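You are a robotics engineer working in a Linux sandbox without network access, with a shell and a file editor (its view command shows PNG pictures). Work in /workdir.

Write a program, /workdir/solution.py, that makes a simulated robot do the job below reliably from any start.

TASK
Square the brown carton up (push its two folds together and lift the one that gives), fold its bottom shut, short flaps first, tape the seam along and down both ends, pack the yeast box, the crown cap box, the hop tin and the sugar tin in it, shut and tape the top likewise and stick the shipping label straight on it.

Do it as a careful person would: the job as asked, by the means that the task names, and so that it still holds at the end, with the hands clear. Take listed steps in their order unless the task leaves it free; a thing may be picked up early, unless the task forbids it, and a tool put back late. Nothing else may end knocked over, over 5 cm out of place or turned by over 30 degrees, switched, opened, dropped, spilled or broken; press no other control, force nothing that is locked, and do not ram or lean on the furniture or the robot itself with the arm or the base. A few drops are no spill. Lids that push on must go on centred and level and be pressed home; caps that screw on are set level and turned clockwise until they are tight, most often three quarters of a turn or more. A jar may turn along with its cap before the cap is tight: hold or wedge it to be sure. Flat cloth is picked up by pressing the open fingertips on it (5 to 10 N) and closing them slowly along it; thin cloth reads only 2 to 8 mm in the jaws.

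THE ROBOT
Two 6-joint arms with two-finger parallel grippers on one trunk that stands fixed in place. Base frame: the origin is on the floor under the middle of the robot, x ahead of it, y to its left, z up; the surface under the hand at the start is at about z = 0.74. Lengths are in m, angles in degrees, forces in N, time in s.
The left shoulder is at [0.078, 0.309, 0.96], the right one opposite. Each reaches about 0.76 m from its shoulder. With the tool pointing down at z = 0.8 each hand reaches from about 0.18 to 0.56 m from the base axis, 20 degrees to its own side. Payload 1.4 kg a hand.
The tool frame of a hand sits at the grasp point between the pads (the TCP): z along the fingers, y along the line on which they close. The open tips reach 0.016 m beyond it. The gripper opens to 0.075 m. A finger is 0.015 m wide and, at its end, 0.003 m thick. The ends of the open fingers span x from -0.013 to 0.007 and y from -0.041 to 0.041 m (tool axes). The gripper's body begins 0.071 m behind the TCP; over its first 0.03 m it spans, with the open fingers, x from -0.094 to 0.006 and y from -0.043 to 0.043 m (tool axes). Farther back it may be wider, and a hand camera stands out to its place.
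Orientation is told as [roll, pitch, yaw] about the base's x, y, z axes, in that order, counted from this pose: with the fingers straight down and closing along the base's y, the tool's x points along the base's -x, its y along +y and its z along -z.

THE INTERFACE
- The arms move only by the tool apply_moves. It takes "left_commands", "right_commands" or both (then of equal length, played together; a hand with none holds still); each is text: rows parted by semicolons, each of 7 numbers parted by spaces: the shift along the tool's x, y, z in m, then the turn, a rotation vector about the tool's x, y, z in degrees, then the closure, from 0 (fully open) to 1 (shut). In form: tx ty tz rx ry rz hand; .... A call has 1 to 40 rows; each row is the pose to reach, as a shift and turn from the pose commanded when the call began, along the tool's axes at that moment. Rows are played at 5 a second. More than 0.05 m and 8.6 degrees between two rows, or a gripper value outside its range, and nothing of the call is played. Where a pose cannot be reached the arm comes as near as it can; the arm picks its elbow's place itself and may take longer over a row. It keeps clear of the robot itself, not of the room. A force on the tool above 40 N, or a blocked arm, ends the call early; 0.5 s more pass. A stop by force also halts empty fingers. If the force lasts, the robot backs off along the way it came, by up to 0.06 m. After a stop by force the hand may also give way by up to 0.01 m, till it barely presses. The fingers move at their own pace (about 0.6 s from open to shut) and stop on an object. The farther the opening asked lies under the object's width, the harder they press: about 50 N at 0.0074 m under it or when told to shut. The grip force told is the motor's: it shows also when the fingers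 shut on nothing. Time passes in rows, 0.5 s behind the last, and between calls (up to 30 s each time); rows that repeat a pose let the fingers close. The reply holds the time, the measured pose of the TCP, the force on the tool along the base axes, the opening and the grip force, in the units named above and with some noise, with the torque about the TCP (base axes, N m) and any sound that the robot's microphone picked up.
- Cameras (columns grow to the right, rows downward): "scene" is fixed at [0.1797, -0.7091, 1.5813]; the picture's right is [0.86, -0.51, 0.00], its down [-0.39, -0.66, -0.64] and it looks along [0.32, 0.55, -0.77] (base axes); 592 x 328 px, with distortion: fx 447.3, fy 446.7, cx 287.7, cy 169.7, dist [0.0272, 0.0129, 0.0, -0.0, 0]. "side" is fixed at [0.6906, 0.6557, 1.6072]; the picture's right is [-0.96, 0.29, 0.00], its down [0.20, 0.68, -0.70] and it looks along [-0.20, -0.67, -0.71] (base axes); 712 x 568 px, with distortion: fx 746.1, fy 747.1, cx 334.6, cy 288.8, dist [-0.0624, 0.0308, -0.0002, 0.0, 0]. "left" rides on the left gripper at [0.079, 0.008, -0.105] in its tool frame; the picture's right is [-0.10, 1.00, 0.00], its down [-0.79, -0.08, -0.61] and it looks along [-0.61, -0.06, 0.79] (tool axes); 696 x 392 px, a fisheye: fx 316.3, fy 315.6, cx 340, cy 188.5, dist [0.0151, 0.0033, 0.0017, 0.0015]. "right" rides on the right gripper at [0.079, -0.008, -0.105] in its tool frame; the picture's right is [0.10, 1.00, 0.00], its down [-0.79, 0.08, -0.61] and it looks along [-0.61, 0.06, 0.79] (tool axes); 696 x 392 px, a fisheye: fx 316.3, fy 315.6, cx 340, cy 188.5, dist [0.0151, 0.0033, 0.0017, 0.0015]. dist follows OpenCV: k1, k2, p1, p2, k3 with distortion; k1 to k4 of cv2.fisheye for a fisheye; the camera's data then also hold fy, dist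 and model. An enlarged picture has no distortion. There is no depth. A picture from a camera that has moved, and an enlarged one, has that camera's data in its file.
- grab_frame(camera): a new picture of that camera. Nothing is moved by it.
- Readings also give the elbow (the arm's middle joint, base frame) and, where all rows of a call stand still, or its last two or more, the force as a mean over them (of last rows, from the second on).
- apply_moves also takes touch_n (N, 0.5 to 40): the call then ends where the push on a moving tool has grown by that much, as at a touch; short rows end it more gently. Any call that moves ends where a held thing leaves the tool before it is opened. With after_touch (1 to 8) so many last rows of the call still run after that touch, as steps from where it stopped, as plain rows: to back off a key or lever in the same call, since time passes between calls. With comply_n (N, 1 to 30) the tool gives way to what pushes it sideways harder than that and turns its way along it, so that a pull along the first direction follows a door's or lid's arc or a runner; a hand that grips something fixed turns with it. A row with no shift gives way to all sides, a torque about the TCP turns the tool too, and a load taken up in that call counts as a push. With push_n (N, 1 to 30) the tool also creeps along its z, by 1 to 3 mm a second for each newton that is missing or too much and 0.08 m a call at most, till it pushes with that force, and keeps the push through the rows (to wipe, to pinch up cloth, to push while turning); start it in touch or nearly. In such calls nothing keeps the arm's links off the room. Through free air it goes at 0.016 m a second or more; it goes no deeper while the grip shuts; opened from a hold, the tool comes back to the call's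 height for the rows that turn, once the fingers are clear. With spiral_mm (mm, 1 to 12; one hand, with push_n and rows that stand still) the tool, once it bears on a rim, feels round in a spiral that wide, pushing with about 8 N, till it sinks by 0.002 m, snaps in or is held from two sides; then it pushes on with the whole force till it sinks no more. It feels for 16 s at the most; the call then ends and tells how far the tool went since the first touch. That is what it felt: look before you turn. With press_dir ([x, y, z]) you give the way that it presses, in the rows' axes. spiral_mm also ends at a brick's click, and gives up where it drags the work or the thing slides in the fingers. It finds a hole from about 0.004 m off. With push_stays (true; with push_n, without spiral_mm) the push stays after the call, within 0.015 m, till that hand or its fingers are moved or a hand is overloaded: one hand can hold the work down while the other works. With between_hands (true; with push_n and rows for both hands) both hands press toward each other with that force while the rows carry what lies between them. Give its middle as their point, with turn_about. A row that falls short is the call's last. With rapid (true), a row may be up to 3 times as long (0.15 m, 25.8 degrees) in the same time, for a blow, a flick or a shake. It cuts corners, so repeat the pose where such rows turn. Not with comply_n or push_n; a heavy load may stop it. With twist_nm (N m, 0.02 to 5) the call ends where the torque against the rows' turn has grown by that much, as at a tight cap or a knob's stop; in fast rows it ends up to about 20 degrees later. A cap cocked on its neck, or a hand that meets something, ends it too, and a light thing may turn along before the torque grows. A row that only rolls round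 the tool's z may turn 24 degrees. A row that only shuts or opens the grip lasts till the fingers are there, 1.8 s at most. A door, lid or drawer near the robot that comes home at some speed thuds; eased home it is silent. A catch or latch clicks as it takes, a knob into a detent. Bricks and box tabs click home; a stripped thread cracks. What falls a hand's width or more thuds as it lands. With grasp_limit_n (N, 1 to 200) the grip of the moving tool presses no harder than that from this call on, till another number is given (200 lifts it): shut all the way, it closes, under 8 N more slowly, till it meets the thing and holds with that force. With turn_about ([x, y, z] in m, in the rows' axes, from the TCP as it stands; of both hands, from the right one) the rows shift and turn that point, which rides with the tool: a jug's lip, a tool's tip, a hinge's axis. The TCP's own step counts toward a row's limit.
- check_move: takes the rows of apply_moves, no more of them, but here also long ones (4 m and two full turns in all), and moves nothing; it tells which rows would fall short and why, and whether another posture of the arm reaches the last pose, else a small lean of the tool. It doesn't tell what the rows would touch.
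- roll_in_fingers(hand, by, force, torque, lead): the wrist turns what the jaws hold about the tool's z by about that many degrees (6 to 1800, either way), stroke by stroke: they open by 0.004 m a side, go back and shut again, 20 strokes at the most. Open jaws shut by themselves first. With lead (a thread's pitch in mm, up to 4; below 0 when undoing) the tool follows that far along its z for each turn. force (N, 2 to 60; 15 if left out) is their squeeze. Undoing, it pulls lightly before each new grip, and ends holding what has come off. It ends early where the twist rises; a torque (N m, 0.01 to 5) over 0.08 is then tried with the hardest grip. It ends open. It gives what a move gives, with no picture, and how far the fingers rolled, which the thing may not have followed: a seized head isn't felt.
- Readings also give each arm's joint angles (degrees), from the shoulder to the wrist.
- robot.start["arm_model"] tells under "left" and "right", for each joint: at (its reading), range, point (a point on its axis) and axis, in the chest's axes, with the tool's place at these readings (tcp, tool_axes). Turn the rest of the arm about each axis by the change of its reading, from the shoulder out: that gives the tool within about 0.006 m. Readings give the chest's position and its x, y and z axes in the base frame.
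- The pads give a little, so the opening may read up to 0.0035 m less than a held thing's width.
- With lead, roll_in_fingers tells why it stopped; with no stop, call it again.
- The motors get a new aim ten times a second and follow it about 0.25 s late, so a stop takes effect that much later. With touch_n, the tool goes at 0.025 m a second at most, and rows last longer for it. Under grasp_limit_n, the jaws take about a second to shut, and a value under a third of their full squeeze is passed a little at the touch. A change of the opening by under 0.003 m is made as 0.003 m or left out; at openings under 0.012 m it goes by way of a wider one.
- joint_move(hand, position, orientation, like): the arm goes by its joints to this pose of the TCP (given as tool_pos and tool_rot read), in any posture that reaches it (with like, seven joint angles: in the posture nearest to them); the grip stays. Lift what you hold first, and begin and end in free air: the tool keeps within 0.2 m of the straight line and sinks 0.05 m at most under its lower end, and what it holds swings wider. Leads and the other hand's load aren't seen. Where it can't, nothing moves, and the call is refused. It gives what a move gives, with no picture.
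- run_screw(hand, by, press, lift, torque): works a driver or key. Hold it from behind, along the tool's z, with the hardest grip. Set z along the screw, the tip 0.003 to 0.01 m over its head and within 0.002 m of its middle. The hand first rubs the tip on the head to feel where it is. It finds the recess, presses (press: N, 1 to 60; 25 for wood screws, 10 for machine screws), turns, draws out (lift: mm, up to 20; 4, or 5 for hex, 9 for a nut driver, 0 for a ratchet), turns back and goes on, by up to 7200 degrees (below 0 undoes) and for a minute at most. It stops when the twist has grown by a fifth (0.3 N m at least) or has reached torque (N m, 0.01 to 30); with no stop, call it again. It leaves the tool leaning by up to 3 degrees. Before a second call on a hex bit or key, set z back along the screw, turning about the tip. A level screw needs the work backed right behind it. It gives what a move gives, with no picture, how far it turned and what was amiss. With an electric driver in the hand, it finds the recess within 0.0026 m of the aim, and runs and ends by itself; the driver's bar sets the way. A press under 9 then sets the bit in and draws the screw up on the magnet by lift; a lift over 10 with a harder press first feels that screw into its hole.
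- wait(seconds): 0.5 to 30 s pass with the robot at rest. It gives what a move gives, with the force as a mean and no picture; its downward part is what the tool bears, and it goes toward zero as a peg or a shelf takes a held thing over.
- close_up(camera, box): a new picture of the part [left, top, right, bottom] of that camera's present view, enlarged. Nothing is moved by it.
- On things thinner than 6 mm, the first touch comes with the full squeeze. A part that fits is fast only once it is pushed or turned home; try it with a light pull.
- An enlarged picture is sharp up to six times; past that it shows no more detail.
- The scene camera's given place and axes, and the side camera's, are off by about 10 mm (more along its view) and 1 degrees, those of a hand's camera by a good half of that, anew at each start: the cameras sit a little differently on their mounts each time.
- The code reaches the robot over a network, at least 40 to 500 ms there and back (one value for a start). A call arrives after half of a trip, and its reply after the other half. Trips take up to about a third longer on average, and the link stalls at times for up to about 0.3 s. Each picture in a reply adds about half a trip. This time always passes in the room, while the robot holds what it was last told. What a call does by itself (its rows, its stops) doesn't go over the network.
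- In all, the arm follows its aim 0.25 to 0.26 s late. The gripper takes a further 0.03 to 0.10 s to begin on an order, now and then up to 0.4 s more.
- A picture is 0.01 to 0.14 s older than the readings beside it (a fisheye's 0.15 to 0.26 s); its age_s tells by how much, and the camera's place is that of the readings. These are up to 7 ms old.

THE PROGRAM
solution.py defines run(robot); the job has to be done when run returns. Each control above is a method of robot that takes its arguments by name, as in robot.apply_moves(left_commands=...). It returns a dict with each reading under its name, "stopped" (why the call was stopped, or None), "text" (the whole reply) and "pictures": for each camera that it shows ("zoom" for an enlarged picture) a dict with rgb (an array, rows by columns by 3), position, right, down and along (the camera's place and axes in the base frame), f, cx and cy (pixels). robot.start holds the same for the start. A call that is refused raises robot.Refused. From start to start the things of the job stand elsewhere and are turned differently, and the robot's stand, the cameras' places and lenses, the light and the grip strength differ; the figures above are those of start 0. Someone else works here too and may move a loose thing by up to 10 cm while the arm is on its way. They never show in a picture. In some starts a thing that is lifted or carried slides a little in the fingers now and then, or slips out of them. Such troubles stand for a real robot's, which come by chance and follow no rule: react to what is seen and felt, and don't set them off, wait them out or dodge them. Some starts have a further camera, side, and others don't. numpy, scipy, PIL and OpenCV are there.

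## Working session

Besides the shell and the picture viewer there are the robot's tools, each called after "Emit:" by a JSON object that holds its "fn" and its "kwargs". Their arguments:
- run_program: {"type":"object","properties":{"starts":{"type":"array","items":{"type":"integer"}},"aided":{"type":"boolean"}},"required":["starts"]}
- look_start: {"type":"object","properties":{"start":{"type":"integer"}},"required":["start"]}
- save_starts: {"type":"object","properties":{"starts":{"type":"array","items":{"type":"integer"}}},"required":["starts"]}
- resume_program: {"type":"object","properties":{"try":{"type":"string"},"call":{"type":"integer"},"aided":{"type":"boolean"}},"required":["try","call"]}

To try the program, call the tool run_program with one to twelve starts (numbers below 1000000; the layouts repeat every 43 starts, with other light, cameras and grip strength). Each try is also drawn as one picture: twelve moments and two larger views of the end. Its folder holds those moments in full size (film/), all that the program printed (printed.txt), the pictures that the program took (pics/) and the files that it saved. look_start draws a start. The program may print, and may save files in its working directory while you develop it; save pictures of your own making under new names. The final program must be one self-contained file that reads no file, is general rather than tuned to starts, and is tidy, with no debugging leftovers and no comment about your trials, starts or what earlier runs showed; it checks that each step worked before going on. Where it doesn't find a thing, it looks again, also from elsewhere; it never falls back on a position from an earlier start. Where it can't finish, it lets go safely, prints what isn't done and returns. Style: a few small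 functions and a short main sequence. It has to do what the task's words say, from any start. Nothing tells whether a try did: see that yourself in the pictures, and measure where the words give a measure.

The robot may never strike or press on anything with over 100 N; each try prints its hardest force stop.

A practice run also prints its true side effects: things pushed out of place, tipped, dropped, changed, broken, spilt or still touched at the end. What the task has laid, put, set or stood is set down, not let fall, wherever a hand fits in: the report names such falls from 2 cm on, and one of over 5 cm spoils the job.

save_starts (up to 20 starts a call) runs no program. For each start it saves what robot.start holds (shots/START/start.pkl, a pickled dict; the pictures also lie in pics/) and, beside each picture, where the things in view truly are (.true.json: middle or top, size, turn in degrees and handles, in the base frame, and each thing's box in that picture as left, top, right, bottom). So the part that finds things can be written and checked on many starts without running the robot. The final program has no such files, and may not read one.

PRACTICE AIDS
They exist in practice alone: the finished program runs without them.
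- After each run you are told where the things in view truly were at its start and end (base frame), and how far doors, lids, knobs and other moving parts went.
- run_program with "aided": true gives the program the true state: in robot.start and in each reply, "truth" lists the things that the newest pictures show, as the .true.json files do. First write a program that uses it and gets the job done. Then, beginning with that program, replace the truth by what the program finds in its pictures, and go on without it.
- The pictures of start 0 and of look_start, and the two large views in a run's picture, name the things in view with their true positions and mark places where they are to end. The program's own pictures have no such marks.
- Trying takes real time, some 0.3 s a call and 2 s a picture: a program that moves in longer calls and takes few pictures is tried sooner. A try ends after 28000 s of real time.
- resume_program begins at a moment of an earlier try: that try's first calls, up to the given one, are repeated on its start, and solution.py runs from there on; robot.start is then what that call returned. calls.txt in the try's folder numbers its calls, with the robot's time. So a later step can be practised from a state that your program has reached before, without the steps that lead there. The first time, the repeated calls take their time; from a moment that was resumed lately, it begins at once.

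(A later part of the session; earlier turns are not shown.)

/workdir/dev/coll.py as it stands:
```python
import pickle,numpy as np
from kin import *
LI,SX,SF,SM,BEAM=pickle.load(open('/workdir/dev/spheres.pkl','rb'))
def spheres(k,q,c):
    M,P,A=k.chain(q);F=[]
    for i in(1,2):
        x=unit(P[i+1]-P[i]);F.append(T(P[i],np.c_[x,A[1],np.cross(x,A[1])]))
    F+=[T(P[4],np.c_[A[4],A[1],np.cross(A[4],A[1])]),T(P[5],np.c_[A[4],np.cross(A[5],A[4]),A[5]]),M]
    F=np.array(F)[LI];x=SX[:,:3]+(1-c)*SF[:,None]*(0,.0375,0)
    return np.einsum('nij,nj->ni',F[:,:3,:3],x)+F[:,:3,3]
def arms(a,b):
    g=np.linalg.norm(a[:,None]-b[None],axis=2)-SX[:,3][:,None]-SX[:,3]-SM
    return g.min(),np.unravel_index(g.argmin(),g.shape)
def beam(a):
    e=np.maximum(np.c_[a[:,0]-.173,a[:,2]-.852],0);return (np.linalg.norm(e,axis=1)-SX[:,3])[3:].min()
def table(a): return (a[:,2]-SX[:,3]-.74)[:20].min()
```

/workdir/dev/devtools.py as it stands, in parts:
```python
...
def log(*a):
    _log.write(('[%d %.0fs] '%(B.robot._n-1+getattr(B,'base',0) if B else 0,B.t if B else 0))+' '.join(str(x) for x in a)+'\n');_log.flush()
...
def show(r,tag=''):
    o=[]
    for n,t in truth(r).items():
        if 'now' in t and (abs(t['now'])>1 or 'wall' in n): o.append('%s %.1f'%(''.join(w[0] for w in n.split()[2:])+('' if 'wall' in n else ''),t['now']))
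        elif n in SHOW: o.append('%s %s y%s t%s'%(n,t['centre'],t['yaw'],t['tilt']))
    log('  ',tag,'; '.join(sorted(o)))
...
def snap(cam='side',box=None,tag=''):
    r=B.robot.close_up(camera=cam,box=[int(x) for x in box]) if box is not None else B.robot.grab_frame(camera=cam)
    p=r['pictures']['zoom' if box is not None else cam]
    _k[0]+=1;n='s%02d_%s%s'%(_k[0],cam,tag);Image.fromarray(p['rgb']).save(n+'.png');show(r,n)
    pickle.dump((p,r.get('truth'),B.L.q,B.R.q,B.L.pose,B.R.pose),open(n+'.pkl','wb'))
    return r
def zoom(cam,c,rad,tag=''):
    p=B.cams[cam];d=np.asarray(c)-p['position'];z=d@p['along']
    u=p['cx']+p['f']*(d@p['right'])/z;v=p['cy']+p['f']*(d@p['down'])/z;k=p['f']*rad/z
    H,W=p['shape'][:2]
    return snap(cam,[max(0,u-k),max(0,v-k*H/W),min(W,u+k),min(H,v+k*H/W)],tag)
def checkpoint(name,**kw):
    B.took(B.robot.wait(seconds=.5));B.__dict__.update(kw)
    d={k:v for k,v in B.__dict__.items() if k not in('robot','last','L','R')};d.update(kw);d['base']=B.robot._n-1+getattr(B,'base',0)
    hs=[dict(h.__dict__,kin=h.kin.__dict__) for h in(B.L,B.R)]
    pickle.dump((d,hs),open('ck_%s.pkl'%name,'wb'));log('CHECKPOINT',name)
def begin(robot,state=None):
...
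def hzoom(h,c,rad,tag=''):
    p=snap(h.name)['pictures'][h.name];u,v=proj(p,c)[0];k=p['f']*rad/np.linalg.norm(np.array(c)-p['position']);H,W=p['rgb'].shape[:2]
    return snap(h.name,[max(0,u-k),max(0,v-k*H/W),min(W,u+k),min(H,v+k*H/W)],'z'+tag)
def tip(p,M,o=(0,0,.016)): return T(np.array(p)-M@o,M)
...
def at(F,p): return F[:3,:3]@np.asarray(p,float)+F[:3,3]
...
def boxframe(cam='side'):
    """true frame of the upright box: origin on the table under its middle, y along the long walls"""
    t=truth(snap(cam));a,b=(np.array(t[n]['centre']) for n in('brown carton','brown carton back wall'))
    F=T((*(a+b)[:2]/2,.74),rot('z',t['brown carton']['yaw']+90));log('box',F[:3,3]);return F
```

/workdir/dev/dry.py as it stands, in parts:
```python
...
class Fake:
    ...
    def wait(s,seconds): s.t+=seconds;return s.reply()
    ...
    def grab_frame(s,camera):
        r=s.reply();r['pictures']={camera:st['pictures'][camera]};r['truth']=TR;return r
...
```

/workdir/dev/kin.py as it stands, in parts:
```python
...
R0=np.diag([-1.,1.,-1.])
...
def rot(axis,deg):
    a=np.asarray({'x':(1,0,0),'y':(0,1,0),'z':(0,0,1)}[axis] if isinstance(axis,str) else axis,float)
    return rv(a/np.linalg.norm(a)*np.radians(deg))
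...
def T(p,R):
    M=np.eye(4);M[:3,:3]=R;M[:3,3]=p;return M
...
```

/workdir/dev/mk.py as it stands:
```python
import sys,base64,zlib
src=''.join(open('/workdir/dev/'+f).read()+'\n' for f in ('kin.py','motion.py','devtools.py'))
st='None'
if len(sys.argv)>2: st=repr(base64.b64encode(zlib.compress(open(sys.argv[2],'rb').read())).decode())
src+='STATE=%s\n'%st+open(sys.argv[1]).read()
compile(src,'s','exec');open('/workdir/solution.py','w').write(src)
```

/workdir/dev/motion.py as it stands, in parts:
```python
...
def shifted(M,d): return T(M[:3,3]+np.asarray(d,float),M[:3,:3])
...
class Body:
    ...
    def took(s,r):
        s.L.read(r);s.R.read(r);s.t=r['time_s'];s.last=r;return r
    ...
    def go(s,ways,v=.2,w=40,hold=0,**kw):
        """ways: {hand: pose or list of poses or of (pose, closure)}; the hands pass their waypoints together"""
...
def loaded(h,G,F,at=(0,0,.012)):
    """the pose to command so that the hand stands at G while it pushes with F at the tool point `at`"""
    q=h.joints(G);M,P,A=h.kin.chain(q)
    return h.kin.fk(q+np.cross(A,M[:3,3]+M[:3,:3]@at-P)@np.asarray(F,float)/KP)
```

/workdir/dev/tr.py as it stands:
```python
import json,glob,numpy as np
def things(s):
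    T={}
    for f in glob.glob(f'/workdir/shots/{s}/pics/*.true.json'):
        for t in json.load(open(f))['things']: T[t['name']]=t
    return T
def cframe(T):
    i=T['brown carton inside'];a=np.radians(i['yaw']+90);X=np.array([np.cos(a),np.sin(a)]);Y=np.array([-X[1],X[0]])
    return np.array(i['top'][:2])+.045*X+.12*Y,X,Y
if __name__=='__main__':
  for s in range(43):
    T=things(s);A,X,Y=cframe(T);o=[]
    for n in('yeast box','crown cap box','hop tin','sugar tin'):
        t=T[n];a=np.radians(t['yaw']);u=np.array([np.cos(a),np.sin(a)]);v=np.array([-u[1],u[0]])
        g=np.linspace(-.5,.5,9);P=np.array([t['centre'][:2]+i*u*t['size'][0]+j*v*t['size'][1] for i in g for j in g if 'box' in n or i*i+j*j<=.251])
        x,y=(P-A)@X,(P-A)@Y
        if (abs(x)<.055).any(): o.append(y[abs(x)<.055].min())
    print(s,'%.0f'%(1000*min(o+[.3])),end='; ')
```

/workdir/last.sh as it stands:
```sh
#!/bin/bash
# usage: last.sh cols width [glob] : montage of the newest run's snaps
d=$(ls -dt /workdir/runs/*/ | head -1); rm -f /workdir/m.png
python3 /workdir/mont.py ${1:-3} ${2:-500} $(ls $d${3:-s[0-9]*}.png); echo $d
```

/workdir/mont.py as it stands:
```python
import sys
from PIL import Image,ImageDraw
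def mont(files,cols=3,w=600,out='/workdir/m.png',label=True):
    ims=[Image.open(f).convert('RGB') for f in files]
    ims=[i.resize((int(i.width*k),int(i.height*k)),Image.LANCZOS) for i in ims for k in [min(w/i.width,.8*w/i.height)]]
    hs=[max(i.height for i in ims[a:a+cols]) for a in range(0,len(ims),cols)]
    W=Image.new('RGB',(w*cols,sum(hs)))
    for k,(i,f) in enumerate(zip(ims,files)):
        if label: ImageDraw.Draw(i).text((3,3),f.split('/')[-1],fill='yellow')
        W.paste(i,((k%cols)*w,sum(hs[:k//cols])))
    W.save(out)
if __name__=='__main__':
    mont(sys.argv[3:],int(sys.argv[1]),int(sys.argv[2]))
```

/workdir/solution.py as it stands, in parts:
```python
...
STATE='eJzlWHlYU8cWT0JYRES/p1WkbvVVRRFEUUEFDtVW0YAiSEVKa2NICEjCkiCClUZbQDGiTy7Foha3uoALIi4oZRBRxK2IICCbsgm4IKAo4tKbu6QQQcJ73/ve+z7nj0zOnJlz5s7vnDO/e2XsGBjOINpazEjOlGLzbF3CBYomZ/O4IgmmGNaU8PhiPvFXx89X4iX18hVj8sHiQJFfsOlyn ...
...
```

Emit:
{"fn": "resume_program", "kwargs": {"try": "031_start12", "call": 46, "aided": true}}

```text
start 12: the program ran to its end; ended at 170 s after 27 calls; force stops 0; side effects: none; picture: runs/034_start12/film.png
truly, at the start (base frame, m): brown carton middle [0.48, 0.075, 0.742], turned -90.0 degrees; yeast box middle [0.378, 0.305, 0.755], turned -171.0 degrees; brown carton inside top [0.435, 0.075, 0.828], turned -90.0 degrees; crown cap box middle [0.385, 0.469, 0.76], turned -155.0 degrees; hop tin middle [0.682, 0.282, 0.76], turned -85.0 degrees; sugar tin middle [0.568, 0.294, 0.759], turned 86.0 degrees; shipping label middle [0.665, -0.28, 0.815], turned -90.0 degrees; brown carton back bottom flap middle [0.386, -0.095, 0.752], turned to 0.0 degrees (shut 90.0, open 0.0); brown carton right bottom flap middle [0.39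, -0.13, 0.745], turned to -0.0 degrees (shut 90.0, open 0.0); brown carton front bottom flap middle [0.386, 0.075, 0.742], turned to 0.0 degrees (shut 90.0, open 0.0); brown carton left bottom flap middle [0.39, 0.11, 0.749], turned to 0.0 degrees (shut 90.0, open 0.0); brown carton back wall middle [0.48, -0.095, 0.752], turned to 178.0 degrees (shut 90.0, open 0.0); brown carton left wall middle [0.48, 0.11, 0.749], turned to 2.0 degrees (shut 90.0, open 0.0); brown carton right wall middle [0.48, -0.13, 0.745], turned to 2.0 degrees (shut 90.0, open 0.0); brown carton back top flap middle [0.574, -0.095, 0.752], turned to 0.0 degrees (shut 90.0, open 0.0); brown carton left top flap middle [0.57, 0.11, 0.749], turned to 0.0 degrees (shut 90.0, open 0.0)
truly, at the end (base frame, m): brown carton middle [0.295, 0.014, 0.876], turned -93.0 degrees; yeast box middle [0.378, 0.305, 0.755], turned -171.0 degrees; brown carton inside top [0.382, 0.01, 0.921], turned -93.0 degrees; crown cap box middle [0.385, 0.469, 0.76], turned -155.0 degrees; hop tin middle [0.682, 0.282, 0.76], turned -85.0 degrees; sugar tin middle [0.568, 0.294, 0.759], turned 86.0 degrees; shipping label middle [0.665, -0.28, 0.815], turned -90.0 degrees; brown carton right bottom flap middle [0.378, -0.086, 0.955], turned to 43.2 degrees (shut 90.0, open 0.0); brown carton left bottom flap middle [0.384, 0.088, 0.939], turned to 68.0 degrees (shut 90.0, open 0.0); brown carton front bottom flap middle [0.295, 0.014, 0.97], turned to -1.2 degrees (shut 90.0, open 0.0); brown carton back bottom flap middle [0.469, -0.002, 0.97], turned to -1.3 degrees (shut 90.0, open 0.0); brown carton right wall middle [0.376, -0.116, 0.876], turned to 87.5 degrees (shut 90.0, open 0.0); brown carton left wall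 middle [0.388, 0.128, 0.876], turned to 87.5 degrees (shut 90.0, open 0.0); brown carton back wall middle [0.468, -0.002, 0.876], turned to 92.5 degrees (shut 90.0, open 0.0); brown carton right top flap middle [0.375, -0.117, 0.786], turned to -1.3 degrees (shut 90.0, open 0.0); brown carton left top flap middle [0.388, 0.127, 0.786], turned to 0.3 degrees (shut 90.0, open 0.0)
truly, parts that move: brown carton back bottom flap turns from 90 (shut) to 0 (open) degrees: 0 at the start, -1.3 to 0.7 on the way, -1.3 at the end; brown carton right bottom flap turns from 90 (shut) to 0 (open) degrees: -0 at the start, -7.9 to 80.3 on the way, 43.2 at the end; brown carton front bottom flap turns from 90 (shut) to 0 (open) degrees: 0 at the start, -3.2 to 0 on the way, -1.2 at the end; brown carton left bottom flap turns from 90 (shut) to 0 (open) degrees: 0 at the start, -4 to 123.8 on the way, 68 at the end; brown carton back wall turns from 90 (shut) to 0 (open) degrees: 178 at the start, 58 to 178 on the way, 92.5 at the end; brown carton left wall turns from 90 (shut) to 0 (open) degrees: 2 at the start, 2 to 122 on the way, 87.5 at the end; brown carton right wall turns from 90 (shut) to 0 (open) degrees: 2 at the start, 2 to 122 on the way, 87.5 at the end; brown carton back top flap turns from 90 (shut) to 0 (open) degrees: 0 at the start, 0 to 1 on the way, 0.9 at the end
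```

```bash
cd /workdir; cat > lg.sh <<'EOF'
#!/bin/bash
# newest run's log without joint angles
d=$(ls -dt /workdir/runs/*/ | head -1); sed 's/ q \[[^]]*\]//g; s/brown carton //; s/  */ /g; s/\[ /[/g' $d/log.txt | cut -c1-${1:-260}
EOF
chmod +x lg.sh; ./lg.sh; ./last.sh 4 330
```

```text
[46 86s] RESUMED [0. 0.1 0. ] 0.0027 [-0.3 -0.2 0. ] 0.0027
[47 90s] play 15 l [0.311 -0.027 0.991] err [-1. 0. 3.] 0.7deg F [-2.2 3. -1.4] gap 0.0027 r [0.454 0.007 1.017] err [3. -7. 7.] 1.2deg F [-1. -3.2 0.3] gap 0.0027
[48 90s] s01_side [0.315, -0.06, 0.877] y-82.0 t90; bw 58.3; fbf -1.5; lbf -1.4; lw 121.7; rbf 6.2; rw 121.7
[50 111s] s02_side [0.315, -0.06, 0.877] y-82.0 t90; bw 58.0; fbf -1.6; lbf -1.4; lw 122.0; rbf 6.2; rw 122.0
[51 113s] play 5 l [0.292 0.032 0.99 ] err [6. -5. 2.] 1.5deg F [2.3 -1.4 0.7] gap 0.0027 r [0.467 -0.048 1.016] err [-2. 2. 6.] 0.6deg F [0.5 1.5 1.4] gap 0.0027
[52 115s] play 3 l [0.287 0.045 1.022] err [1. -1. -4.] 0.4deg F [0.4 0. -2.1] gap 0.0375 r [0.465 -0.061 1.046] err [-4. 0. 0.] 0.0deg F [-6.2 -0.3 -4.2] gap 0.0378
[53 115s] s03_side [0.292, -0.001, 0.876] y-89.0 t90; bw 91.3; fbf -1.3; lbf -1.4; lw 88.7; rbf 1.4; rw 88.7
[53 115s] box [0.379 -0.002 0.74 ]
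[55 126s] s04_side [0.292, -0.001, 0.876] y-89.0 t90; bw 91.3; fbf -1.3; lbf -1.4; lw 88.7; rbf 1.4; rw 88.7
[55 126s] box [0.379 -0.002 0.74 ]
[56 128s] CHECKPOINT a
[57 132s] play 13 l [0.374 0.119 1.01 ] err [0. -1. -2.] 0.2deg F [6.4 -1.5 2.5] gap 0.0375 r [0.378 -0.124 1.009] err [0. -1. -3.] 0.9deg F [5.1 1.2 2. ] gap 0.0378
[58 132s] s05_side [0.292, -0.001, 0.876] y-89.0 t90; bw 91.3; fbf -1.3; lbf -1.4; lw 88.7; rbf 1.4; rtf -1.4; rw 88.7
[59 134s] play 6 l [0.372 0.097 1.01 ] err [-3. 11. -2.] 2.1deg F [-3.7 4.7 -1.6] gap 0.0378 r [0.376 -0.1 1.011] err [-2. -11. -1.] 1.6deg F [-2.8 -4.5 -0.4] gap 0.0381
[60 134s] s06_side [0.293, 0.001, 0.876] y-89.0 t90; bw 94.2; fbf -1.3; lbf 10.1; lw 85.8; rbf 9.4; rtf -1.4; rw 85.8
[61 136s] play 4 l [0.372 0.085 1.007] err [-4. 16. -1.] 3.5deg F [-2.6 5.8 0.3] gap 0.0381 r [0.377 -0.089 1.009] err [-1. -18. 0.] 3.0deg F [-3.7 -6. -0.4] gap 0.0381
[62 136s] s07_side [0.293, 0.001, 0.876] y-89.0 t90; bw 94.2; fbf -1.3; lbf 20.0; lw 85.8; rbf 18.2; rtf -1.4; rw 85.8
[63 139s] play 6 l [0.371 0.06 0.991] err [-6. 13. 5.] 2.4deg F [-2. 4.2 2.9] gap 0.0378 r [0.378 -0.064 0.993] err [0. -14. 7.] 1.9deg F [1.1 -3. 4.9] gap 0.0378
[64 139s] s08_side bbf -1.1; [0.293, 0.001, 0.876] y-89.0 t90; bw 94.2; fbf -1.3; lbf 46.7; lw 85.9; rbf 45.7; rtf -1.4; rw 85.8
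[65 142s] play 8 l [0.383 0.04 0.945] err [9. -2. 15.] 3.6deg F [1.6 1.3 6.3] gap 0.0375 r [0.391 -0.051 0.969] err [15. -6. 39.] 7.1deg F [-2.1 -4.4 14.6] gap 0.0375
[66 142s] s09_side [0.305, -0.003, 0.876] y-90.0 t90; bw 92.3; fbf -1.5; ftf -1.9; lbf 91.7; lw 87.7; rbf 70.4; rw 87.7
[67 144s] play 8 l [0.385 0.05 0.907] err [15. -23. 26.] 6.6deg F [5. -5.6 9.9] gap 0.0375 r [0.411 -0.055 0.953] err [37. 21. 71.] 16.0deg F [-2. -0.1 24.9] gap 0.0369
[68 144s] s10_side [0.32, -0.003, 0.876] y-89.0 t91; bw 92.4; fbf -3.2; ftf -3.4; lbf 123.8; lw 87.6; rbf 80.3; rw 87.6
[69 147s] play 6 l [0.375 0.059 1.032] err [0. -3. -3.] 0.4deg F [4.6 -3.2 1.2] gap 0.0375 r [0.378 -0.067 1.034] err [1. -1. -1.] 0.2deg F [-8.7 -2.3 -4.2] gap 0.0378
[70 147s] s11_side bbf -1.3; [0.295, 0.014, 0.876] y-93.0 t90; bw 92.5; fbf -1.2; lbf 68.0; lw 87.5; rbf 43.2; rtf -1.3; rw 87.5
[70 147s] box [0.382 0.006 0.74 ]
[72 168s] s12_side bbf -1.3; [0.295, 0.014, 0.876] y-93.0 t90; bw 92.5; fbf -1.2; lbf 68.0; lw 87.5; rbf 43.2; rtf -1.3; rw 87.5
[73 170s] CHECKPOINT b
/workdir/runs/034_start12/
```

View /workdir/m.png

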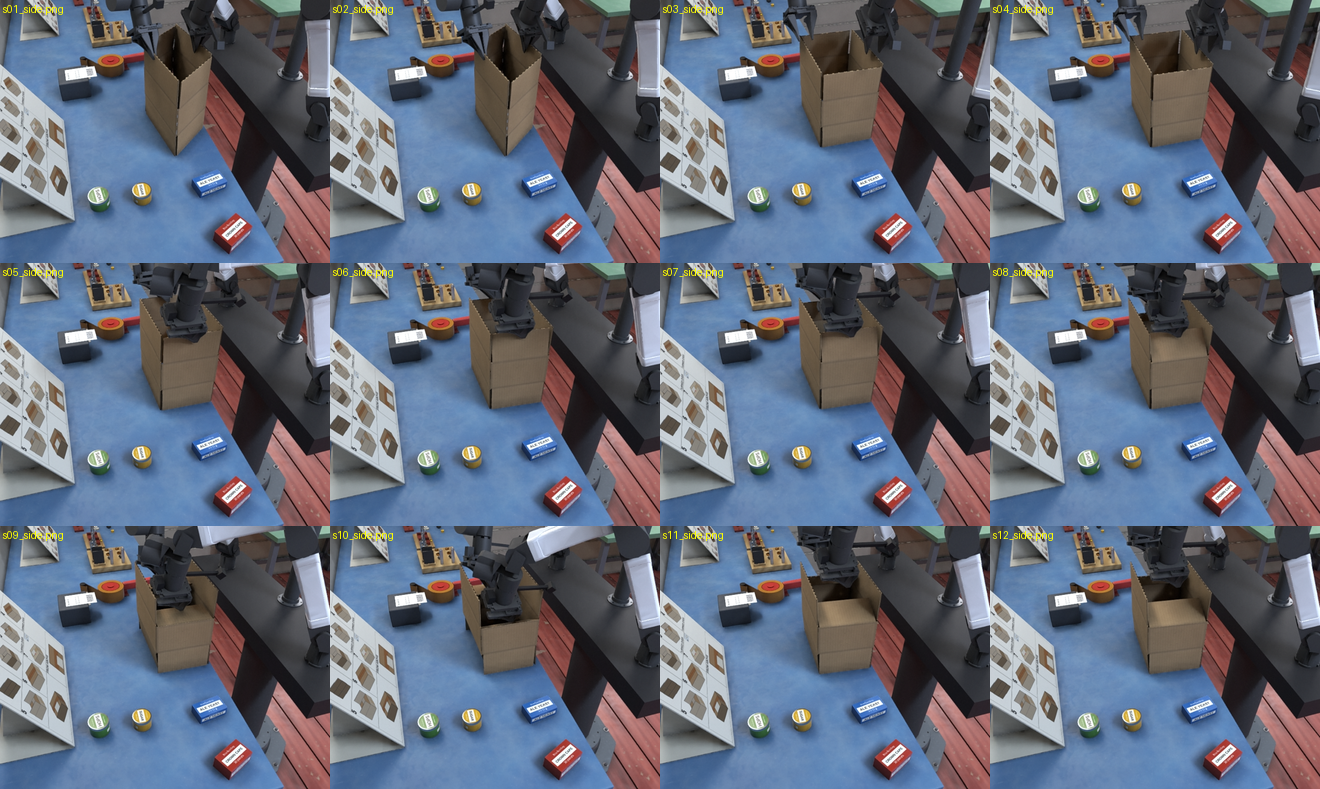

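```bash
cd /workdir/dev
cat > e13.py <<'EOF'
def presser(F,sg,a,half,z,r=.062,lean=32):
    c,s=np.cos(np.radians(a)),np.sin(np.radians(a));n=np.array((0,sg*c,s))
    return F@tip(np.array((0,sg*(half-r*s),z+r*c))+.008*n,rot('x',-lean*sg)@rot('z',-90*sg)@R0,(-.003,0,.010)),F[:3,:3]@n
def run(robot):
    B=begin(robot,STATE);L,R=B.L,B.R
    F=boxframe();HS=((L,1),(R,-1))
    def P(h,sg,a,f=0,**k):
        M,n=presser(F,sg,a,.118,.181,**k);return loaded(h,M,-f*n) if f else M
    B.go({h:[shifted(h.cmd,(0,sg*.06,0)),(P(h,sg,10,r=.10),1),P(h,sg,30)] for h,sg in HS})
    for top,t in((120,0),(120,10),(120,30),(140,0),(140,20)):
        B.go({h:[P(h,sg,a,5) for a in (60,75,90,105,(105+top)/2,top)] for h,sg in HS},v=.1,hold=1);snap('side')
        if t: B.took(robot.wait(seconds=t));show(robot.grab_frame(camera='side'))
        B.go({h:[P(h,sg,a) for a in (105,90,75,60,45)] for h,sg in HS},v=.1,hold=1);F=boxframe()
    checkpoint('a')
EOF
python3 mk.py e13.py ../runs/034_start12/ck_b.pkl && python3 dry.py 12 .382 0.006 -3
```

```text
dry ok: 30 calls, 89 s
```

Emit:
{"fn": "resume_program", "kwargs": {"try": "034_start12", "call": 73, "aided": true}}

```text
start 12: the program ran to its end; ended at 268 s after 29 calls; force stops 0; side effects: none; picture: runs/035_start12/film.png
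truly, at the start (base frame, m): brown carton middle [0.48, 0.075, 0.742], turned -90.0 degrees; yeast box middle [0.378, 0.305, 0.755], turned -171.0 degrees; brown carton inside top [0.435, 0.075, 0.828], turned -90.0 degrees; crown cap box middle [0.385, 0.469, 0.76], turned -155.0 degrees; hop tin middle [0.682, 0.282, 0.76], turned -85.0 degrees; sugar tin middle [0.568, 0.294, 0.759], turned 86.0 degrees; shipping label middle [0.665, -0.28, 0.815], turned -90.0 degrees; brown carton back bottom flap middle [0.386, -0.095, 0.752], turned to 0.0 degrees (shut 90.0, open 0.0); brown carton right bottom flap middle [0.39, -0.13, 0.745], turned to -0.0 degrees (shut 90.0, open 0.0); brown carton front bottom flap middle [0.386, 0.075, 0.742], turned to 0.0 degrees (shut 90.0, open 0.0); brown carton left bottom flap middle [0.39, 0.11, 0.749], turned to 0.0 degrees (shut 90.0, open 0.0); brown carton back wall middle [0.48, -0.095, 0.752], turned to 178.0 degrees (shut 90.0, open 0.0); brown carton left wall middle [0.48, 0.11, 0.749], turned to 2.0 degrees (shut 90.0, open 0.0); brown carton right wall middle [0.48, -0.13, 0.745], turned to 2.0 degrees (shut 90.0, open 0.0); brown carton back top flap middle [0.574, -0.095, 0.752], turned to 0.0 degrees (shut 90.0, open 0.0); brown carton left top flap middle [0.57, 0.11, 0.749], turned to 0.0 degrees (shut 90.0, open 0.0)
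truly, at the end (base frame, m): brown carton middle [0.294, 0.013, 0.876], turned -95.0 degrees; yeast box middle [0.378, 0.305, 0.755], turned -171.0 degrees; brown carton inside top [0.381, 0.006, 0.921], turned -95.0 degrees; crown cap box middle [0.385, 0.469, 0.76], turned -155.0 degrees; hop tin middle [0.682, 0.282, 0.76], turned -85.0 degrees; sugar tin middle [0.568, 0.294, 0.759], turned 86.0 degrees; shipping label middle [0.665, -0.28, 0.815], turned -90.0 degrees; brown carton right bottom flap middle [0.375, -0.077, 0.914], turned to 102.8 degrees (shut 90.0, open 0.0); brown carton left bottom flap middle [0.386, 0.082, 0.914], turned to 102.0 degrees (shut 90.0, open 0.0); brown carton right wall middle [0.37, -0.119, 0.876], turned to 87.7 degrees (shut 90.0, open 0.0); brown carton left wall middle [0.391, 0.124, 0.876], turned to 87.7 degrees (shut 90.0, open 0.0); brown carton front bottom flap middle [0.294, 0.013, 0.97], turned to -1.3 degrees (shut 90.0, open 0.0); brown carton back bottom flap middle [0.468, -0.009, 0.97], turned to -1.2 degrees (shut 90.0, open 0.0); brown carton back wall middle [0.467, -0.008, 0.876], turned to 92.3 degrees (shut 90.0, open 0.0); brown carton right top flap middle [0.37, -0.12, 0.786], turned to -1.2 degrees (shut 90.0, open 0.0); brown carton left top flap middle [0.391, 0.124, 0.786], turned to 0.3 degrees (shut 90.0, open 0.0)
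truly, parts that move: brown carton back bottom flap turns from 90 (shut) to 0 (open) degrees: 0 at the start, -1.3 to 0.7 on the way, -1.2 at the end; brown carton right bottom flap turns from 90 (shut) to 0 (open) degrees: -0 at the start, -7.9 to 151.9 on the way, 102.8 at the end; brown carton front bottom flap turns from 90 (shut) to 0 (open) degrees: 0 at the start, -3.2 to 0 on the way, -1.3 at the end; brown carton left bottom flap turns from 90 (shut) to 0 (open) degrees: 0 at the start, -4 to 149.6 on the way, 102 at the end; brown carton back wall turns from 90 (shut) to 0 (open) degrees: 178 at the start, 58 to 178 on the way, 92.3 at the end; brown carton left wall turns from 90 (shut) to 0 (open) degrees: 2 at the start, 2 to 122 on the way, 87.7 at the end; brown carton right wall turns from 90 (shut) to 0 (open) degrees: 2 at the start, 2 to 122 on the way, 87.7 at the end; brown carton back top flap turns from 90 (shut) to 0 (open) degrees: 0 at the start, 0 to 5.2 on the way, 5.2 at the end
```

```bash
cd /workdir; ./lg.sh | grep -v 'box \['
```

```text
[73 170s] RESUMED [0. 0. -0.1] 0.0375 [-0.2 -0.1 0. ] 0.0378
[74 170s] s01_side bbf -1.3; [0.295, 0.014, 0.876] y-93.0 t90; bw 92.5; fbf -1.2; lbf 68.0; lw 87.5; rbf 43.2; rtf -1.3; rw 87.5
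[75 174s] play 16 l [0.388 0.109 0.984] err [1. 1. -2.] 0.2deg F [-2.1 0.2 -0.3] gap 0.0 r [0.376 -0.095 0.986] err [0. 0. 0.] 0.5deg F [1.3 0.5 1. ] gap 0.0
[76 177s] play 9 l [0.382 0.081 0.899] err [4. -12. 11.] 3.2deg F [-0.3 -1.3 3.7] gap 0.0 r [0.375 -0.068 0.898] err [7. 13. 11.] 4.5deg F [-1.9 1.6 1.8] gap 0.0
[77 177s] s02_side bbf -1.3; [0.295, 0.017, 0.876] y-93.0 t90; bw 92.3; fbf -1.5; lbf 127.2; lw 87.7; rbf 138.0; rtf -1.3; rw 87.7
[78 180s] play 8 l [0.387 0.093 0.974] err [0. -1. -3.] 0.6deg F [-0.4 -0.7 -1.4] gap 0.0 r [0.377 -0.081 0.975] err [-1. 0. -3.] 0.5deg F [1.1 1.4 0.3] gap 0.0
[79 180s] s03_side bbf -1.3; [0.294, 0.017, 0.876] y-93.0 t90; bw 92.3; fbf -1.4; lbf 72.1; lw 87.7; rbf 74.2; rtf -1.3; rw 87.7
[80 183s] play 8 l [0.381 0.084 0.898] err [5. -12. 10.] 3.1deg F [0.1 -2.3 2.4] gap 0.0 r [0.374 -0.065 0.898] err [7. 13. 12.] 4.1deg F [0.1 1.4 1.4] gap 0.0
[81 183s] s04_side bbf -1.3; [0.294, 0.017, 0.876] y-93.0 t90; bw 92.2; fbf -1.4; lbf 129.3; lw 87.8; rbf 136.1; rtf -1.3; rw 87.8
[83 194s] bbf -1.3; [0.294, 0.017, 0.876] y-93.0 t90; bw 92.2; fbf -1.4; lbf 129.8; lw 87.8; rbf 137.8; rtf -1.3; rw 87.8
[84 197s] play 8 l [0.386 0.096 0.974] err [1. -1. -4.] 0.7deg F [0.6 -0.4 -0.3] gap 0.0 r [0.377 -0.079 0.973] err [0. -1. -5.] 0.8deg F [-0.2 0.4 -0.8] gap 0.0
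[85 197s] s05_side bbf -1.3; [0.294, 0.017, 0.876] y-93.0 t90; bw 92.3; fbf -1.4; lbf 78.5; lw 87.7; rbf 91.7; rtf -1.3; rw 87.7
[86 199s] play 8 l [0.38 0.084 0.898] err [4. -11. 10.] 3.0deg F [-0.6 -2.3 2.2] gap 0.0 r [0.372 -0.067 0.896] err [5. 11. 9.] 3.6deg F [-3. 0.6 2.7] gap 0.0
[87 199s] s06_side bbf -1.3; [0.294, 0.017, 0.876] y-93.0 t90; bw 92.1; fbf -1.4; lbf 130.2; lw 87.9; rbf 138.4; rtf -1.3; rw 87.9
[89 231s] bbf -1.2; [0.294, 0.017, 0.876] y-93.0 t90; bw 92.1; fbf -1.4; lbf 131.1; lw 87.9; rbf 139.2; rtf -1.2; rw 87.9
[90 233s] play 8 l [0.386 0.095 0.974] err [1. -2. -4.] 0.6deg F [-0.9 -0.2 -0.5] gap 0.0 r [0.376 -0.079 0.973] err [-1. -1. -5.] 0.7deg F [0.9 0.3 -1.4] gap 0.0
[91 233s] s07_side bbf -1.2; [0.294, 0.017, 0.876] y-93.0 t90; bw 92.3; fbf -1.4; lbf 79.5; lw 87.7; rbf 84.7; rtf -1.2; rw 87.7
[92 236s] play 9 l [0.382 0.097 0.881] err [4. -13. 9.] 3.2deg F [0.2 -3.2 2.7] gap 0.0 r [0.372 -0.078 0.88 ] err [6. 16. 10.] 4.1deg F [0.6 4. 3.1] gap 0.0
[93 236s] s08_side [0.293, 0.016, 0.877] y-93.0 t90; btf 4.9; bw 92.6; fbf -1.4; lbf 148.9; lw 87.4; rbf 151.9; rtf -1.2; rw 87.4
[94 239s] play 9 l [0.384 0.095 0.973] err [-2. -1. -4.] 0.7deg F [-1.3 -0.2 -1. ] gap 0.0 r [0.377 -0.08 0.974] err [1. -1. -3.] 0.5deg F [2.5 1.5 0.4] gap 0.0
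[95 239s] s09_side bbf -1.2; [0.294, 0.014, 0.876] y-95.0 t90; bw 92.3; fbf -1.3; lbf 96.6; lw 87.7; rbf 97.5; rtf -1.2; rw 87.7
[96 242s] play 9 l [0.384 0.095 0.88 ] err [2. -11. 9.] 2.9deg F [-0.9 -1.6 3.2] gap 0.0 r [0.369 -0.081 0.881] err [7. 17. 11.] 4.3deg F [1.8 3.4 5.5] gap 0.0
[97 242s] s10_side [0.295, 0.014, 0.876] y-95.0 t90; btf 5.2; bw 92.3; fbf -1.3; lbf 149.6; lw 87.7; rbf 151.7; rtf -1.2; rw 87.7
[99 264s] [0.295, 0.014, 0.876] y-95.0 t90; btf 5.2; bw 92.3; fbf -1.3; lbf 149.5; lw 87.7; rbf 151.6; rtf -1.2; rw 87.7
[100 267s] play 9 l [0.388 0.091 0.974] err [-1. -1. -4.] 0.6deg F [0.1 -1. -0.9] gap 0.0 r [0.372 -0.083 0.973] err [-1. -1. -5.] 0.5deg F [-0.6 0.1 -0.5] gap 0.0
[101 267s] s11_side bbf -1.2; [0.294, 0.013, 0.876] y-95.0 t90; bw 92.3; fbf -1.3; lbf 102.0; lw 87.7; rbf 102.8; rtf -1.2; rw 87.7
[102 268s] CHECKPOINT a
```

```bash
cd /workdir; ls *.png | head -50; ls runs | head -40; cat dev/e5.py; python3 -c "
import json,glob
f=glob.glob('shots/12/pics/*.true.json');print(f)
for t in json.load(open([x for x in f if 'side' in x][0])):
    if 'gun' in t['name'] or 'tape' in t['name'] or 'label' in t['name']: print(t)
"
```

```text
m.png
004_start3
005_start15
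005_start27
005_start29
006_start8
007_start8
008_start8
009_start8
010_start8
011_start38
012_start5
013_start38
014_start5
015_start5
016_start5
017_start5
018_start5
019_start5
020_start5
021_start5
022_start5
023_start12
024_start12
025_start12
026_start12
027_start12
028_start12
029_start12
030_start12
031_start12
032_start12
033_start12
034_start12
035_start12
def gun(p,phi,psi=0):
    c,s=np.cos(np.radians(phi)),np.sin(np.radians(phi))
    return T(p,rot('z',psi)@np.array([(0,-c,-s),(0,-s,c),(-1,0,0)]).T)
GRIP=T((-.2,.029,-.004),rot('y',-35)@R0)
def run(robot):
    B=begin(robot,STATE);L,R=B.L,B.R;SHOW.append('red tape gun')
    G0=T((.399,-.448,.769),rot('z',5))@T((.141,-.046,0),np.eye(3));H=G0@GRIP
    B.go({R:[(shifted(H,(0,0,.1)),.2),(shifted(H,(0,0,.03)),.2)]})
    B.go({R:H},v=.08,hold=1);snap('right')
    B.go({R:(None,1)},hold=3)
    B.go({R:shifted(H,(0,0,.12))},v=.08,hold=3);snap('right');snap('side')
    checkpoint('a')
    B.go({R:[gun((.45,-.36,.88),50,50)@GRIP,gun((.45,-.22,.82),65,0)@GRIP]},hold=2);snap('right');zoom('side',(.42,-.18,.85),.25)
    checkpoint('b')
['shots/12/pics/000_side.true.json', 'shots/12/pics/000_scene.true.json', 'shots/12/pics/000_right.true.json', 'shots/12/pics/000_left.true.json']Traceback (most recent call last):
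  File "<string>", line 5, in <module>
    if 'gun' in t['name'] or 'tape' in t['name'] or 'label' in t['name']: print(t)
                ~^^^^^^^^
TypeError: string indices must be integers, not 'str'
```

```bash
cd /workdir; cat dev/tr.py | head -12; cd dev; python3 -c "
import tr
for n,t in tr.things(12).items():
    if 'carton' not in n: print(t)
"; cd ..; ls runs/004_start3 runs/005_start15 runs/006_start8 runs/007_start8 | tr '\n' ' '; cat mont.py
```

```text
import json,glob,numpy as np
def things(s):
    T={}
    for f in glob.glob(f'/workdir/shots/{s}/pics/*.true.json'):
        for t in json.load(open(f))['things']: T[t['name']]=t
    return T
def cframe(T):
    i=T['brown carton inside'];a=np.radians(i['yaw']+90);X=np.array([np.cos(a),np.sin(a)]);Y=np.array([-X[1],X[0]])
    return np.array(i['top'][:2])+.045*X+.12*Y,X,Y
if __name__=='__main__':
  for s in range(43):
    T=things(s);A,X,Y=cframe(T);o=[]
{'name': 'yeast box', 'centre': [0.378, 0.305, 0.755], 'size': [0.085, 0.05, 0.03], 'yaw': -171.0, 'tilt': 0, 'foot_top_z': [0.74, 0.77], 'box': [357, 64, 420, 155]}
{'name': 'crown cap box', 'centre': [0.385, 0.469, 0.76], 'size': [0.08, 0.052, 0.04], 'yaw': -155.0, 'tilt': 0, 'foot_top_z': [0.74, 0.78], 'box': [492, 64, 561, 158]}
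{'name': 'hop tin', 'centre': [0.682, 0.282, 0.76], 'size': [0.054, 0.054, 0.04], 'yaw': -85.0, 'tilt': 0, 'foot_top_z': [0.74, 0.78], 'box': [360, 263, 396, 302]}
{'name': 'sugar tin', 'centre': [0.568, 0.294, 0.759], 'size': [0.05, 0.05, 0.038], 'yaw': 86.0, 'tilt': 0, 'foot_top_z': [0.74, 0.778], 'box': [365, 215, 404, 259]}
{'name': 'shipping label', 'centre': [0.665, -0.28, 0.815], 'size': [0.076, 0.114, 0.0], 'yaw': -90.0, 'tilt': 0, 'foot_top_z': [0.814, 0.816], 'box': [69, 279, 124, 318]}
runs/004_start3: calls.txt film film.png pics printed.txt solution.py z0.png z1.png z2.png  runs/005_start15: c0.png c1.png c2.png calls.txt d0.png d1.png film film.png pics printed.txt solution.py z0.png z1.png  runs/006_start8: calls.txt film film.png pics printed.txt solution.py  runs/007_start8: calls.txt ck_a.pkl film film.png log.txt pics printed.txt s01_left.pkl s01_left.png s02_right.pkl s02_right.png s03_side.pkl s03_side.png s04_side.pkl s04_side.png s05_side.pkl s05_side.png s06_side.pkl s06_side.png s07_side.pkl s07_side.png s08_side.pkl s08_side.png s09_side.pkl s09_side.png s10_side.pkl s10_side.png solution.py import sys
from PIL import Image,ImageDraw
def mont(files,cols=3,w=600,out='/workdir/m.png',label=True):
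    ims=[Image.open(f).convert('RGB') for f in files]
    ims=[i.resize((int(i.width*k),int(i.height*k)),Image.LANCZOS) for i in ims for k in [min(w/i.width,.8*w/i.height)]]
    hs=[max(i.height for i in ims[a:a+cols]) for a in range(0,len(ims),cols)]
    W=Image.new('RGB',(w*cols,sum(hs)))
    for k,(i,f) in enumerate(zip(ims,files)):
        if label: ImageDraw.Draw(i).text((3,3),f.split('/')[-1],fill='yellow')
        W.paste(i,((k%cols)*w,sum(hs[:k//cols])))
    W.save(out)
if __name__=='__main__':
    mont(sys.argv[3:],int(sys.argv[1]),int(sys.argv[2]))
```

```bash
cd /workdir/dev; cat > e14.py <<'EOF'
def gun(p,phi,psi=0):
    c,s=np.cos(np.radians(phi)),np.sin(np.radians(phi))
    return T(p,rot('z',psi)@np.array([(0,-c,-s),(0,-s,c),(-1,0,0)]).T)
GRIP=T((-.19,.029,-.006),rot('y',-35)@R0)
def run(robot):
    B=begin(robot,STATE);L,R=B.L,B.R;SHOW[:]=['red tape gun']
    G0=T((.499,-.398,.769),rot('z',5))@T((.141,-.046,0),np.eye(3));H=G0@GRIP
    B.go({L:[shifted(L.cmd,(0,.1,.06)),T((.3,.35,1.0),R0)],R:[shifted(R.cmd,(0,-.1,.06)),(T((.56,-.40,.87),rot('y',-37)@R0),0)]},hold=1)
    hzoom(R,at(G0,(-.06,.03,0)),.16)
    B.go({R:[(shifted(H,(0,0,.1)),.2),(shifted(H,(0,0,.03)),.2)]})
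    B.go({R:H},v=.08,hold=1);snap('right')
    B.go({R:(None,1)},hold=3)
    B.go({R:shifted(H,(0,0,.12))},v=.08,hold=3);snap('right');snap('side')
    checkpoint('a')
    B.go({R:[gun((.55,-.3,.88),50,70)@GRIP,gun((.56,-.25,.9),65,90)@GRIP]},hold=2);snap('right');zoom('side',(.52,-.25,.97),.17);zoom('scene',(.52,-.25,.97),.2)
    checkpoint('b')
EOF
python3 mk.py e14.py ../runs/035_start12/ck_a.pkl && python3 dry.py 12 .382 0.006 -3
```

```text
dry ok: 17 calls, 18 s
```

Emit:
{"fn": "resume_program", "kwargs": {"try": "035_start12", "call": 102, "aided": true}}

```text
start 12: the program ran to its end; ended at 292 s after 16 calls; force stops 0; side effects: kit gun is still touched; picture: runs/036_start12/film.png
truly, at the start (base frame, m): brown carton middle [0.48, 0.075, 0.742], turned -90.0 degrees; yeast box middle [0.378, 0.305, 0.755], turned -171.0 degrees; brown carton inside top [0.435, 0.075, 0.828], turned -90.0 degrees; crown cap box middle [0.385, 0.469, 0.76], turned -155.0 degrees; hop tin middle [0.682, 0.282, 0.76], turned -85.0 degrees; sugar tin middle [0.568, 0.294, 0.759], turned 86.0 degrees; shipping label middle [0.665, -0.28, 0.815], turned -90.0 degrees; brown carton back bottom flap middle [0.386, -0.095, 0.752], turned to 0.0 degrees (shut 90.0, open 0.0); brown carton right bottom flap middle [0.39, -0.13, 0.745], turned to -0.0 degrees (shut 90.0, open 0.0); brown carton front bottom flap middle [0.386, 0.075, 0.742], turned to 0.0 degrees (shut 90.0, open 0.0); brown carton left bottom flap middle [0.39, 0.11, 0.749], turned to 0.0 degrees (shut 90.0, open 0.0); brown carton back wall middle [0.48, -0.095, 0.752], turned to 178.0 degrees (shut 90.0, open 0.0); brown carton left wall middle [0.48, 0.11, 0.749], turned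 to 2.0 degrees (shut 90.0, open 0.0); brown carton right wall middle [0.48, -0.13, 0.745], turned to 2.0 degrees (shut 90.0, open 0.0); brown carton back top flap middle [0.574, -0.095, 0.752], turned to 0.0 degrees (shut 90.0, open 0.0); brown carton left top flap middle [0.57, 0.11, 0.749], turned to 0.0 degrees (shut 90.0, open 0.0)
truly, at the end (base frame, m): brown carton middle [0.294, 0.013, 0.876], turned -95.0 degrees; yeast box middle [0.378, 0.305, 0.755], turned -171.0 degrees; brown carton inside top [0.381, 0.006, 0.921], turned -95.0 degrees; crown cap box middle [0.385, 0.469, 0.76], turned -155.0 degrees; hop tin middle [0.682, 0.282, 0.76], turned -85.0 degrees; sugar tin middle [0.568, 0.294, 0.759], turned 86.0 degrees; shipping label middle [0.665, -0.28, 0.815], turned -90.0 degrees; red tape gun middle [0.536, -0.258, 1.021], turned -15.0 degrees; brown carton back bottom flap middle [0.468, -0.009, 0.97], turned to -1.2 degrees (shut 90.0, open 0.0); brown carton right bottom flap middle [0.375, -0.077, 0.914], turned to 102.8 degrees (shut 90.0, open 0.0); brown carton right wall middle [0.37, -0.119, 0.876], turned to 87.7 degrees (shut 90.0, open 0.0); brown carton left wall middle [0.391, 0.124, 0.876], turned to 87.7 degrees (shut 90.0, open 0.0); brown carton left bottom flap middle [0.386, 0.082, 0.914], turned to 102.0 degrees (shut 90.0, open 0.0); brown carton back wall middle [0.467, -0.008, 0.876], turned to 92.3 degrees (shut 90.0, open 0.0); brown carton left top flap middle [0.391, 0.124, 0.786], turned to 0.3 degrees (shut 90.0, open 0.0); brown carton right top flap middle [0.37, -0.12, 0.786], turned to -1.2 degrees (shut 90.0, open 0.0)
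truly, parts that move: brown carton back bottom flap turns from 90 (shut) to 0 (open) degrees: 0 at the start, -1.3 to 0 on the way, -1.2 at the end; brown carton right bottom flap turns from 90 (shut) to 0 (open) degrees: -0 at the start, -0 to 151.9 on the way, 102.8 at the end; brown carton front bottom flap turns from 90 (shut) to 0 (open) degrees: 0 at the start, -1.5 to 0 on the way, -1.3 at the end; brown carton left bottom flap turns from 90 (shut) to 0 (open) degrees: 0 at the start, 0 to 149.6 on the way, 102 at the end; brown carton back wall turns from 90 (shut) to 0 (open) degrees: 178 at the start, 92.1 to 178 on the way, 92.3 at the end; brown carton left wall turns from 90 (shut) to 0 (open) degrees: 2 at the start, 2 to 87.9 on the way, 87.7 at the end; brown carton right wall turns from 90 (shut) to 0 (open) degrees: 2 at the start, 2 to 87.9 on the way, 87.7 at the end; brown carton back top flap turns from 90 (shut) to 0 (open) degrees: 0 at the start, 0 to 5.2 on the way, 5.2 at the end
```

```bash
cd /workdir; ./lg.sh | grep -v 'box \['; d=$(ls -dt runs/*/ | head -1); python3 mont.py 2 700 $d/s0[2346]*.png $d/s0[78]*.png
```

```text
[102 268s] RESUMED [0. 0.1 0.1] 0.0 [-0.4 -0.1 0.2] 0.0
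[103 272s] play 17 l [0.3 0.349 0.998] err [0. -2. -2.] 0.4deg F [3.1 -0.2 1.5] gap 0.0 r [0.557 -0.398 0.871] err [-3. 1. 1.] 0.4deg F [-0.4 0.5 0.9] gap 0.075
[104 272s] s01_right lbf 102.0; lw 87.7; red tape gun [0.499, -0.398, 0.769] y5.0 t0
[105 272s] s02_rightz lbf 102.0; lw 87.7; red tape gun [0.499, -0.398, 0.769] y5.0 t0
[106 275s] play 5 r [0.454 -0.42 0.794] err [1. -1. 1.] 0.4deg F [-0.9 -0.3 1. ] gap 0.06
[107 277s] play 3 r [0.455 -0.42 0.765] err [3. -1. 2.] 0.3deg F [-0.1 -0.1 0.8] gap 0.06
[108 277s] s03_right lbf 102.0; lw 87.7; red tape gun [0.499, -0.398, 0.769] y5.0 t0
[109 279s] play 4 r [0.455 -0.42 0.765] err [3. -1. 2.] 0.6deg F [-0.8 0.3 1.7] gap 0.0219
[110 282s] play 11 r [0.432 -0.415 0.86 ] err [-20. 3. -24.] 5.5deg F [1.1 -0.3 -5.9] gap 0.0219
[111 282s] s04_right lbf 102.0; lw 87.7; red tape gun [0.476, -0.391, 0.859] y5.0 t6; rw 87.7
[112 282s] s05_side lbf 102.0; lw 87.7; red tape gun [0.476, -0.391, 0.859] y5.0 t6; rw 87.7
[113 284s] CHECKPOINT a
[114 289s] play 21 r [0.504 -0.249 1.064] err [-2. -5. -21.] 4.8deg F [-2.7 1.7 -5.1] gap 0.0219
[115 289s] s06_right bbf -1.2; bw 92.3; lbf 102.0; lw 87.7; rbf 102.8; red tape gun [0.536, -0.258, 1.021] y-15.0 t84; rtf -1.2; rw 87.7
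[116 289s] s07_side bbf -1.2; bw 92.3; lbf 102.0; lw 87.7; rbf 102.8; red tape gun [0.536, -0.258, 1.021] y-15.0 t84; rtf -1.2; rw 87.7
[117 289s] s08_scene bbf -1.2; bw 92.3; lbf 102.0; lw 87.7; rbf 102.8; red tape gun [0.536, -0.258, 1.021] y-15.0 t84; rtf -1.2; rw 87.7
[118 292s] CHECKPOINT b
```

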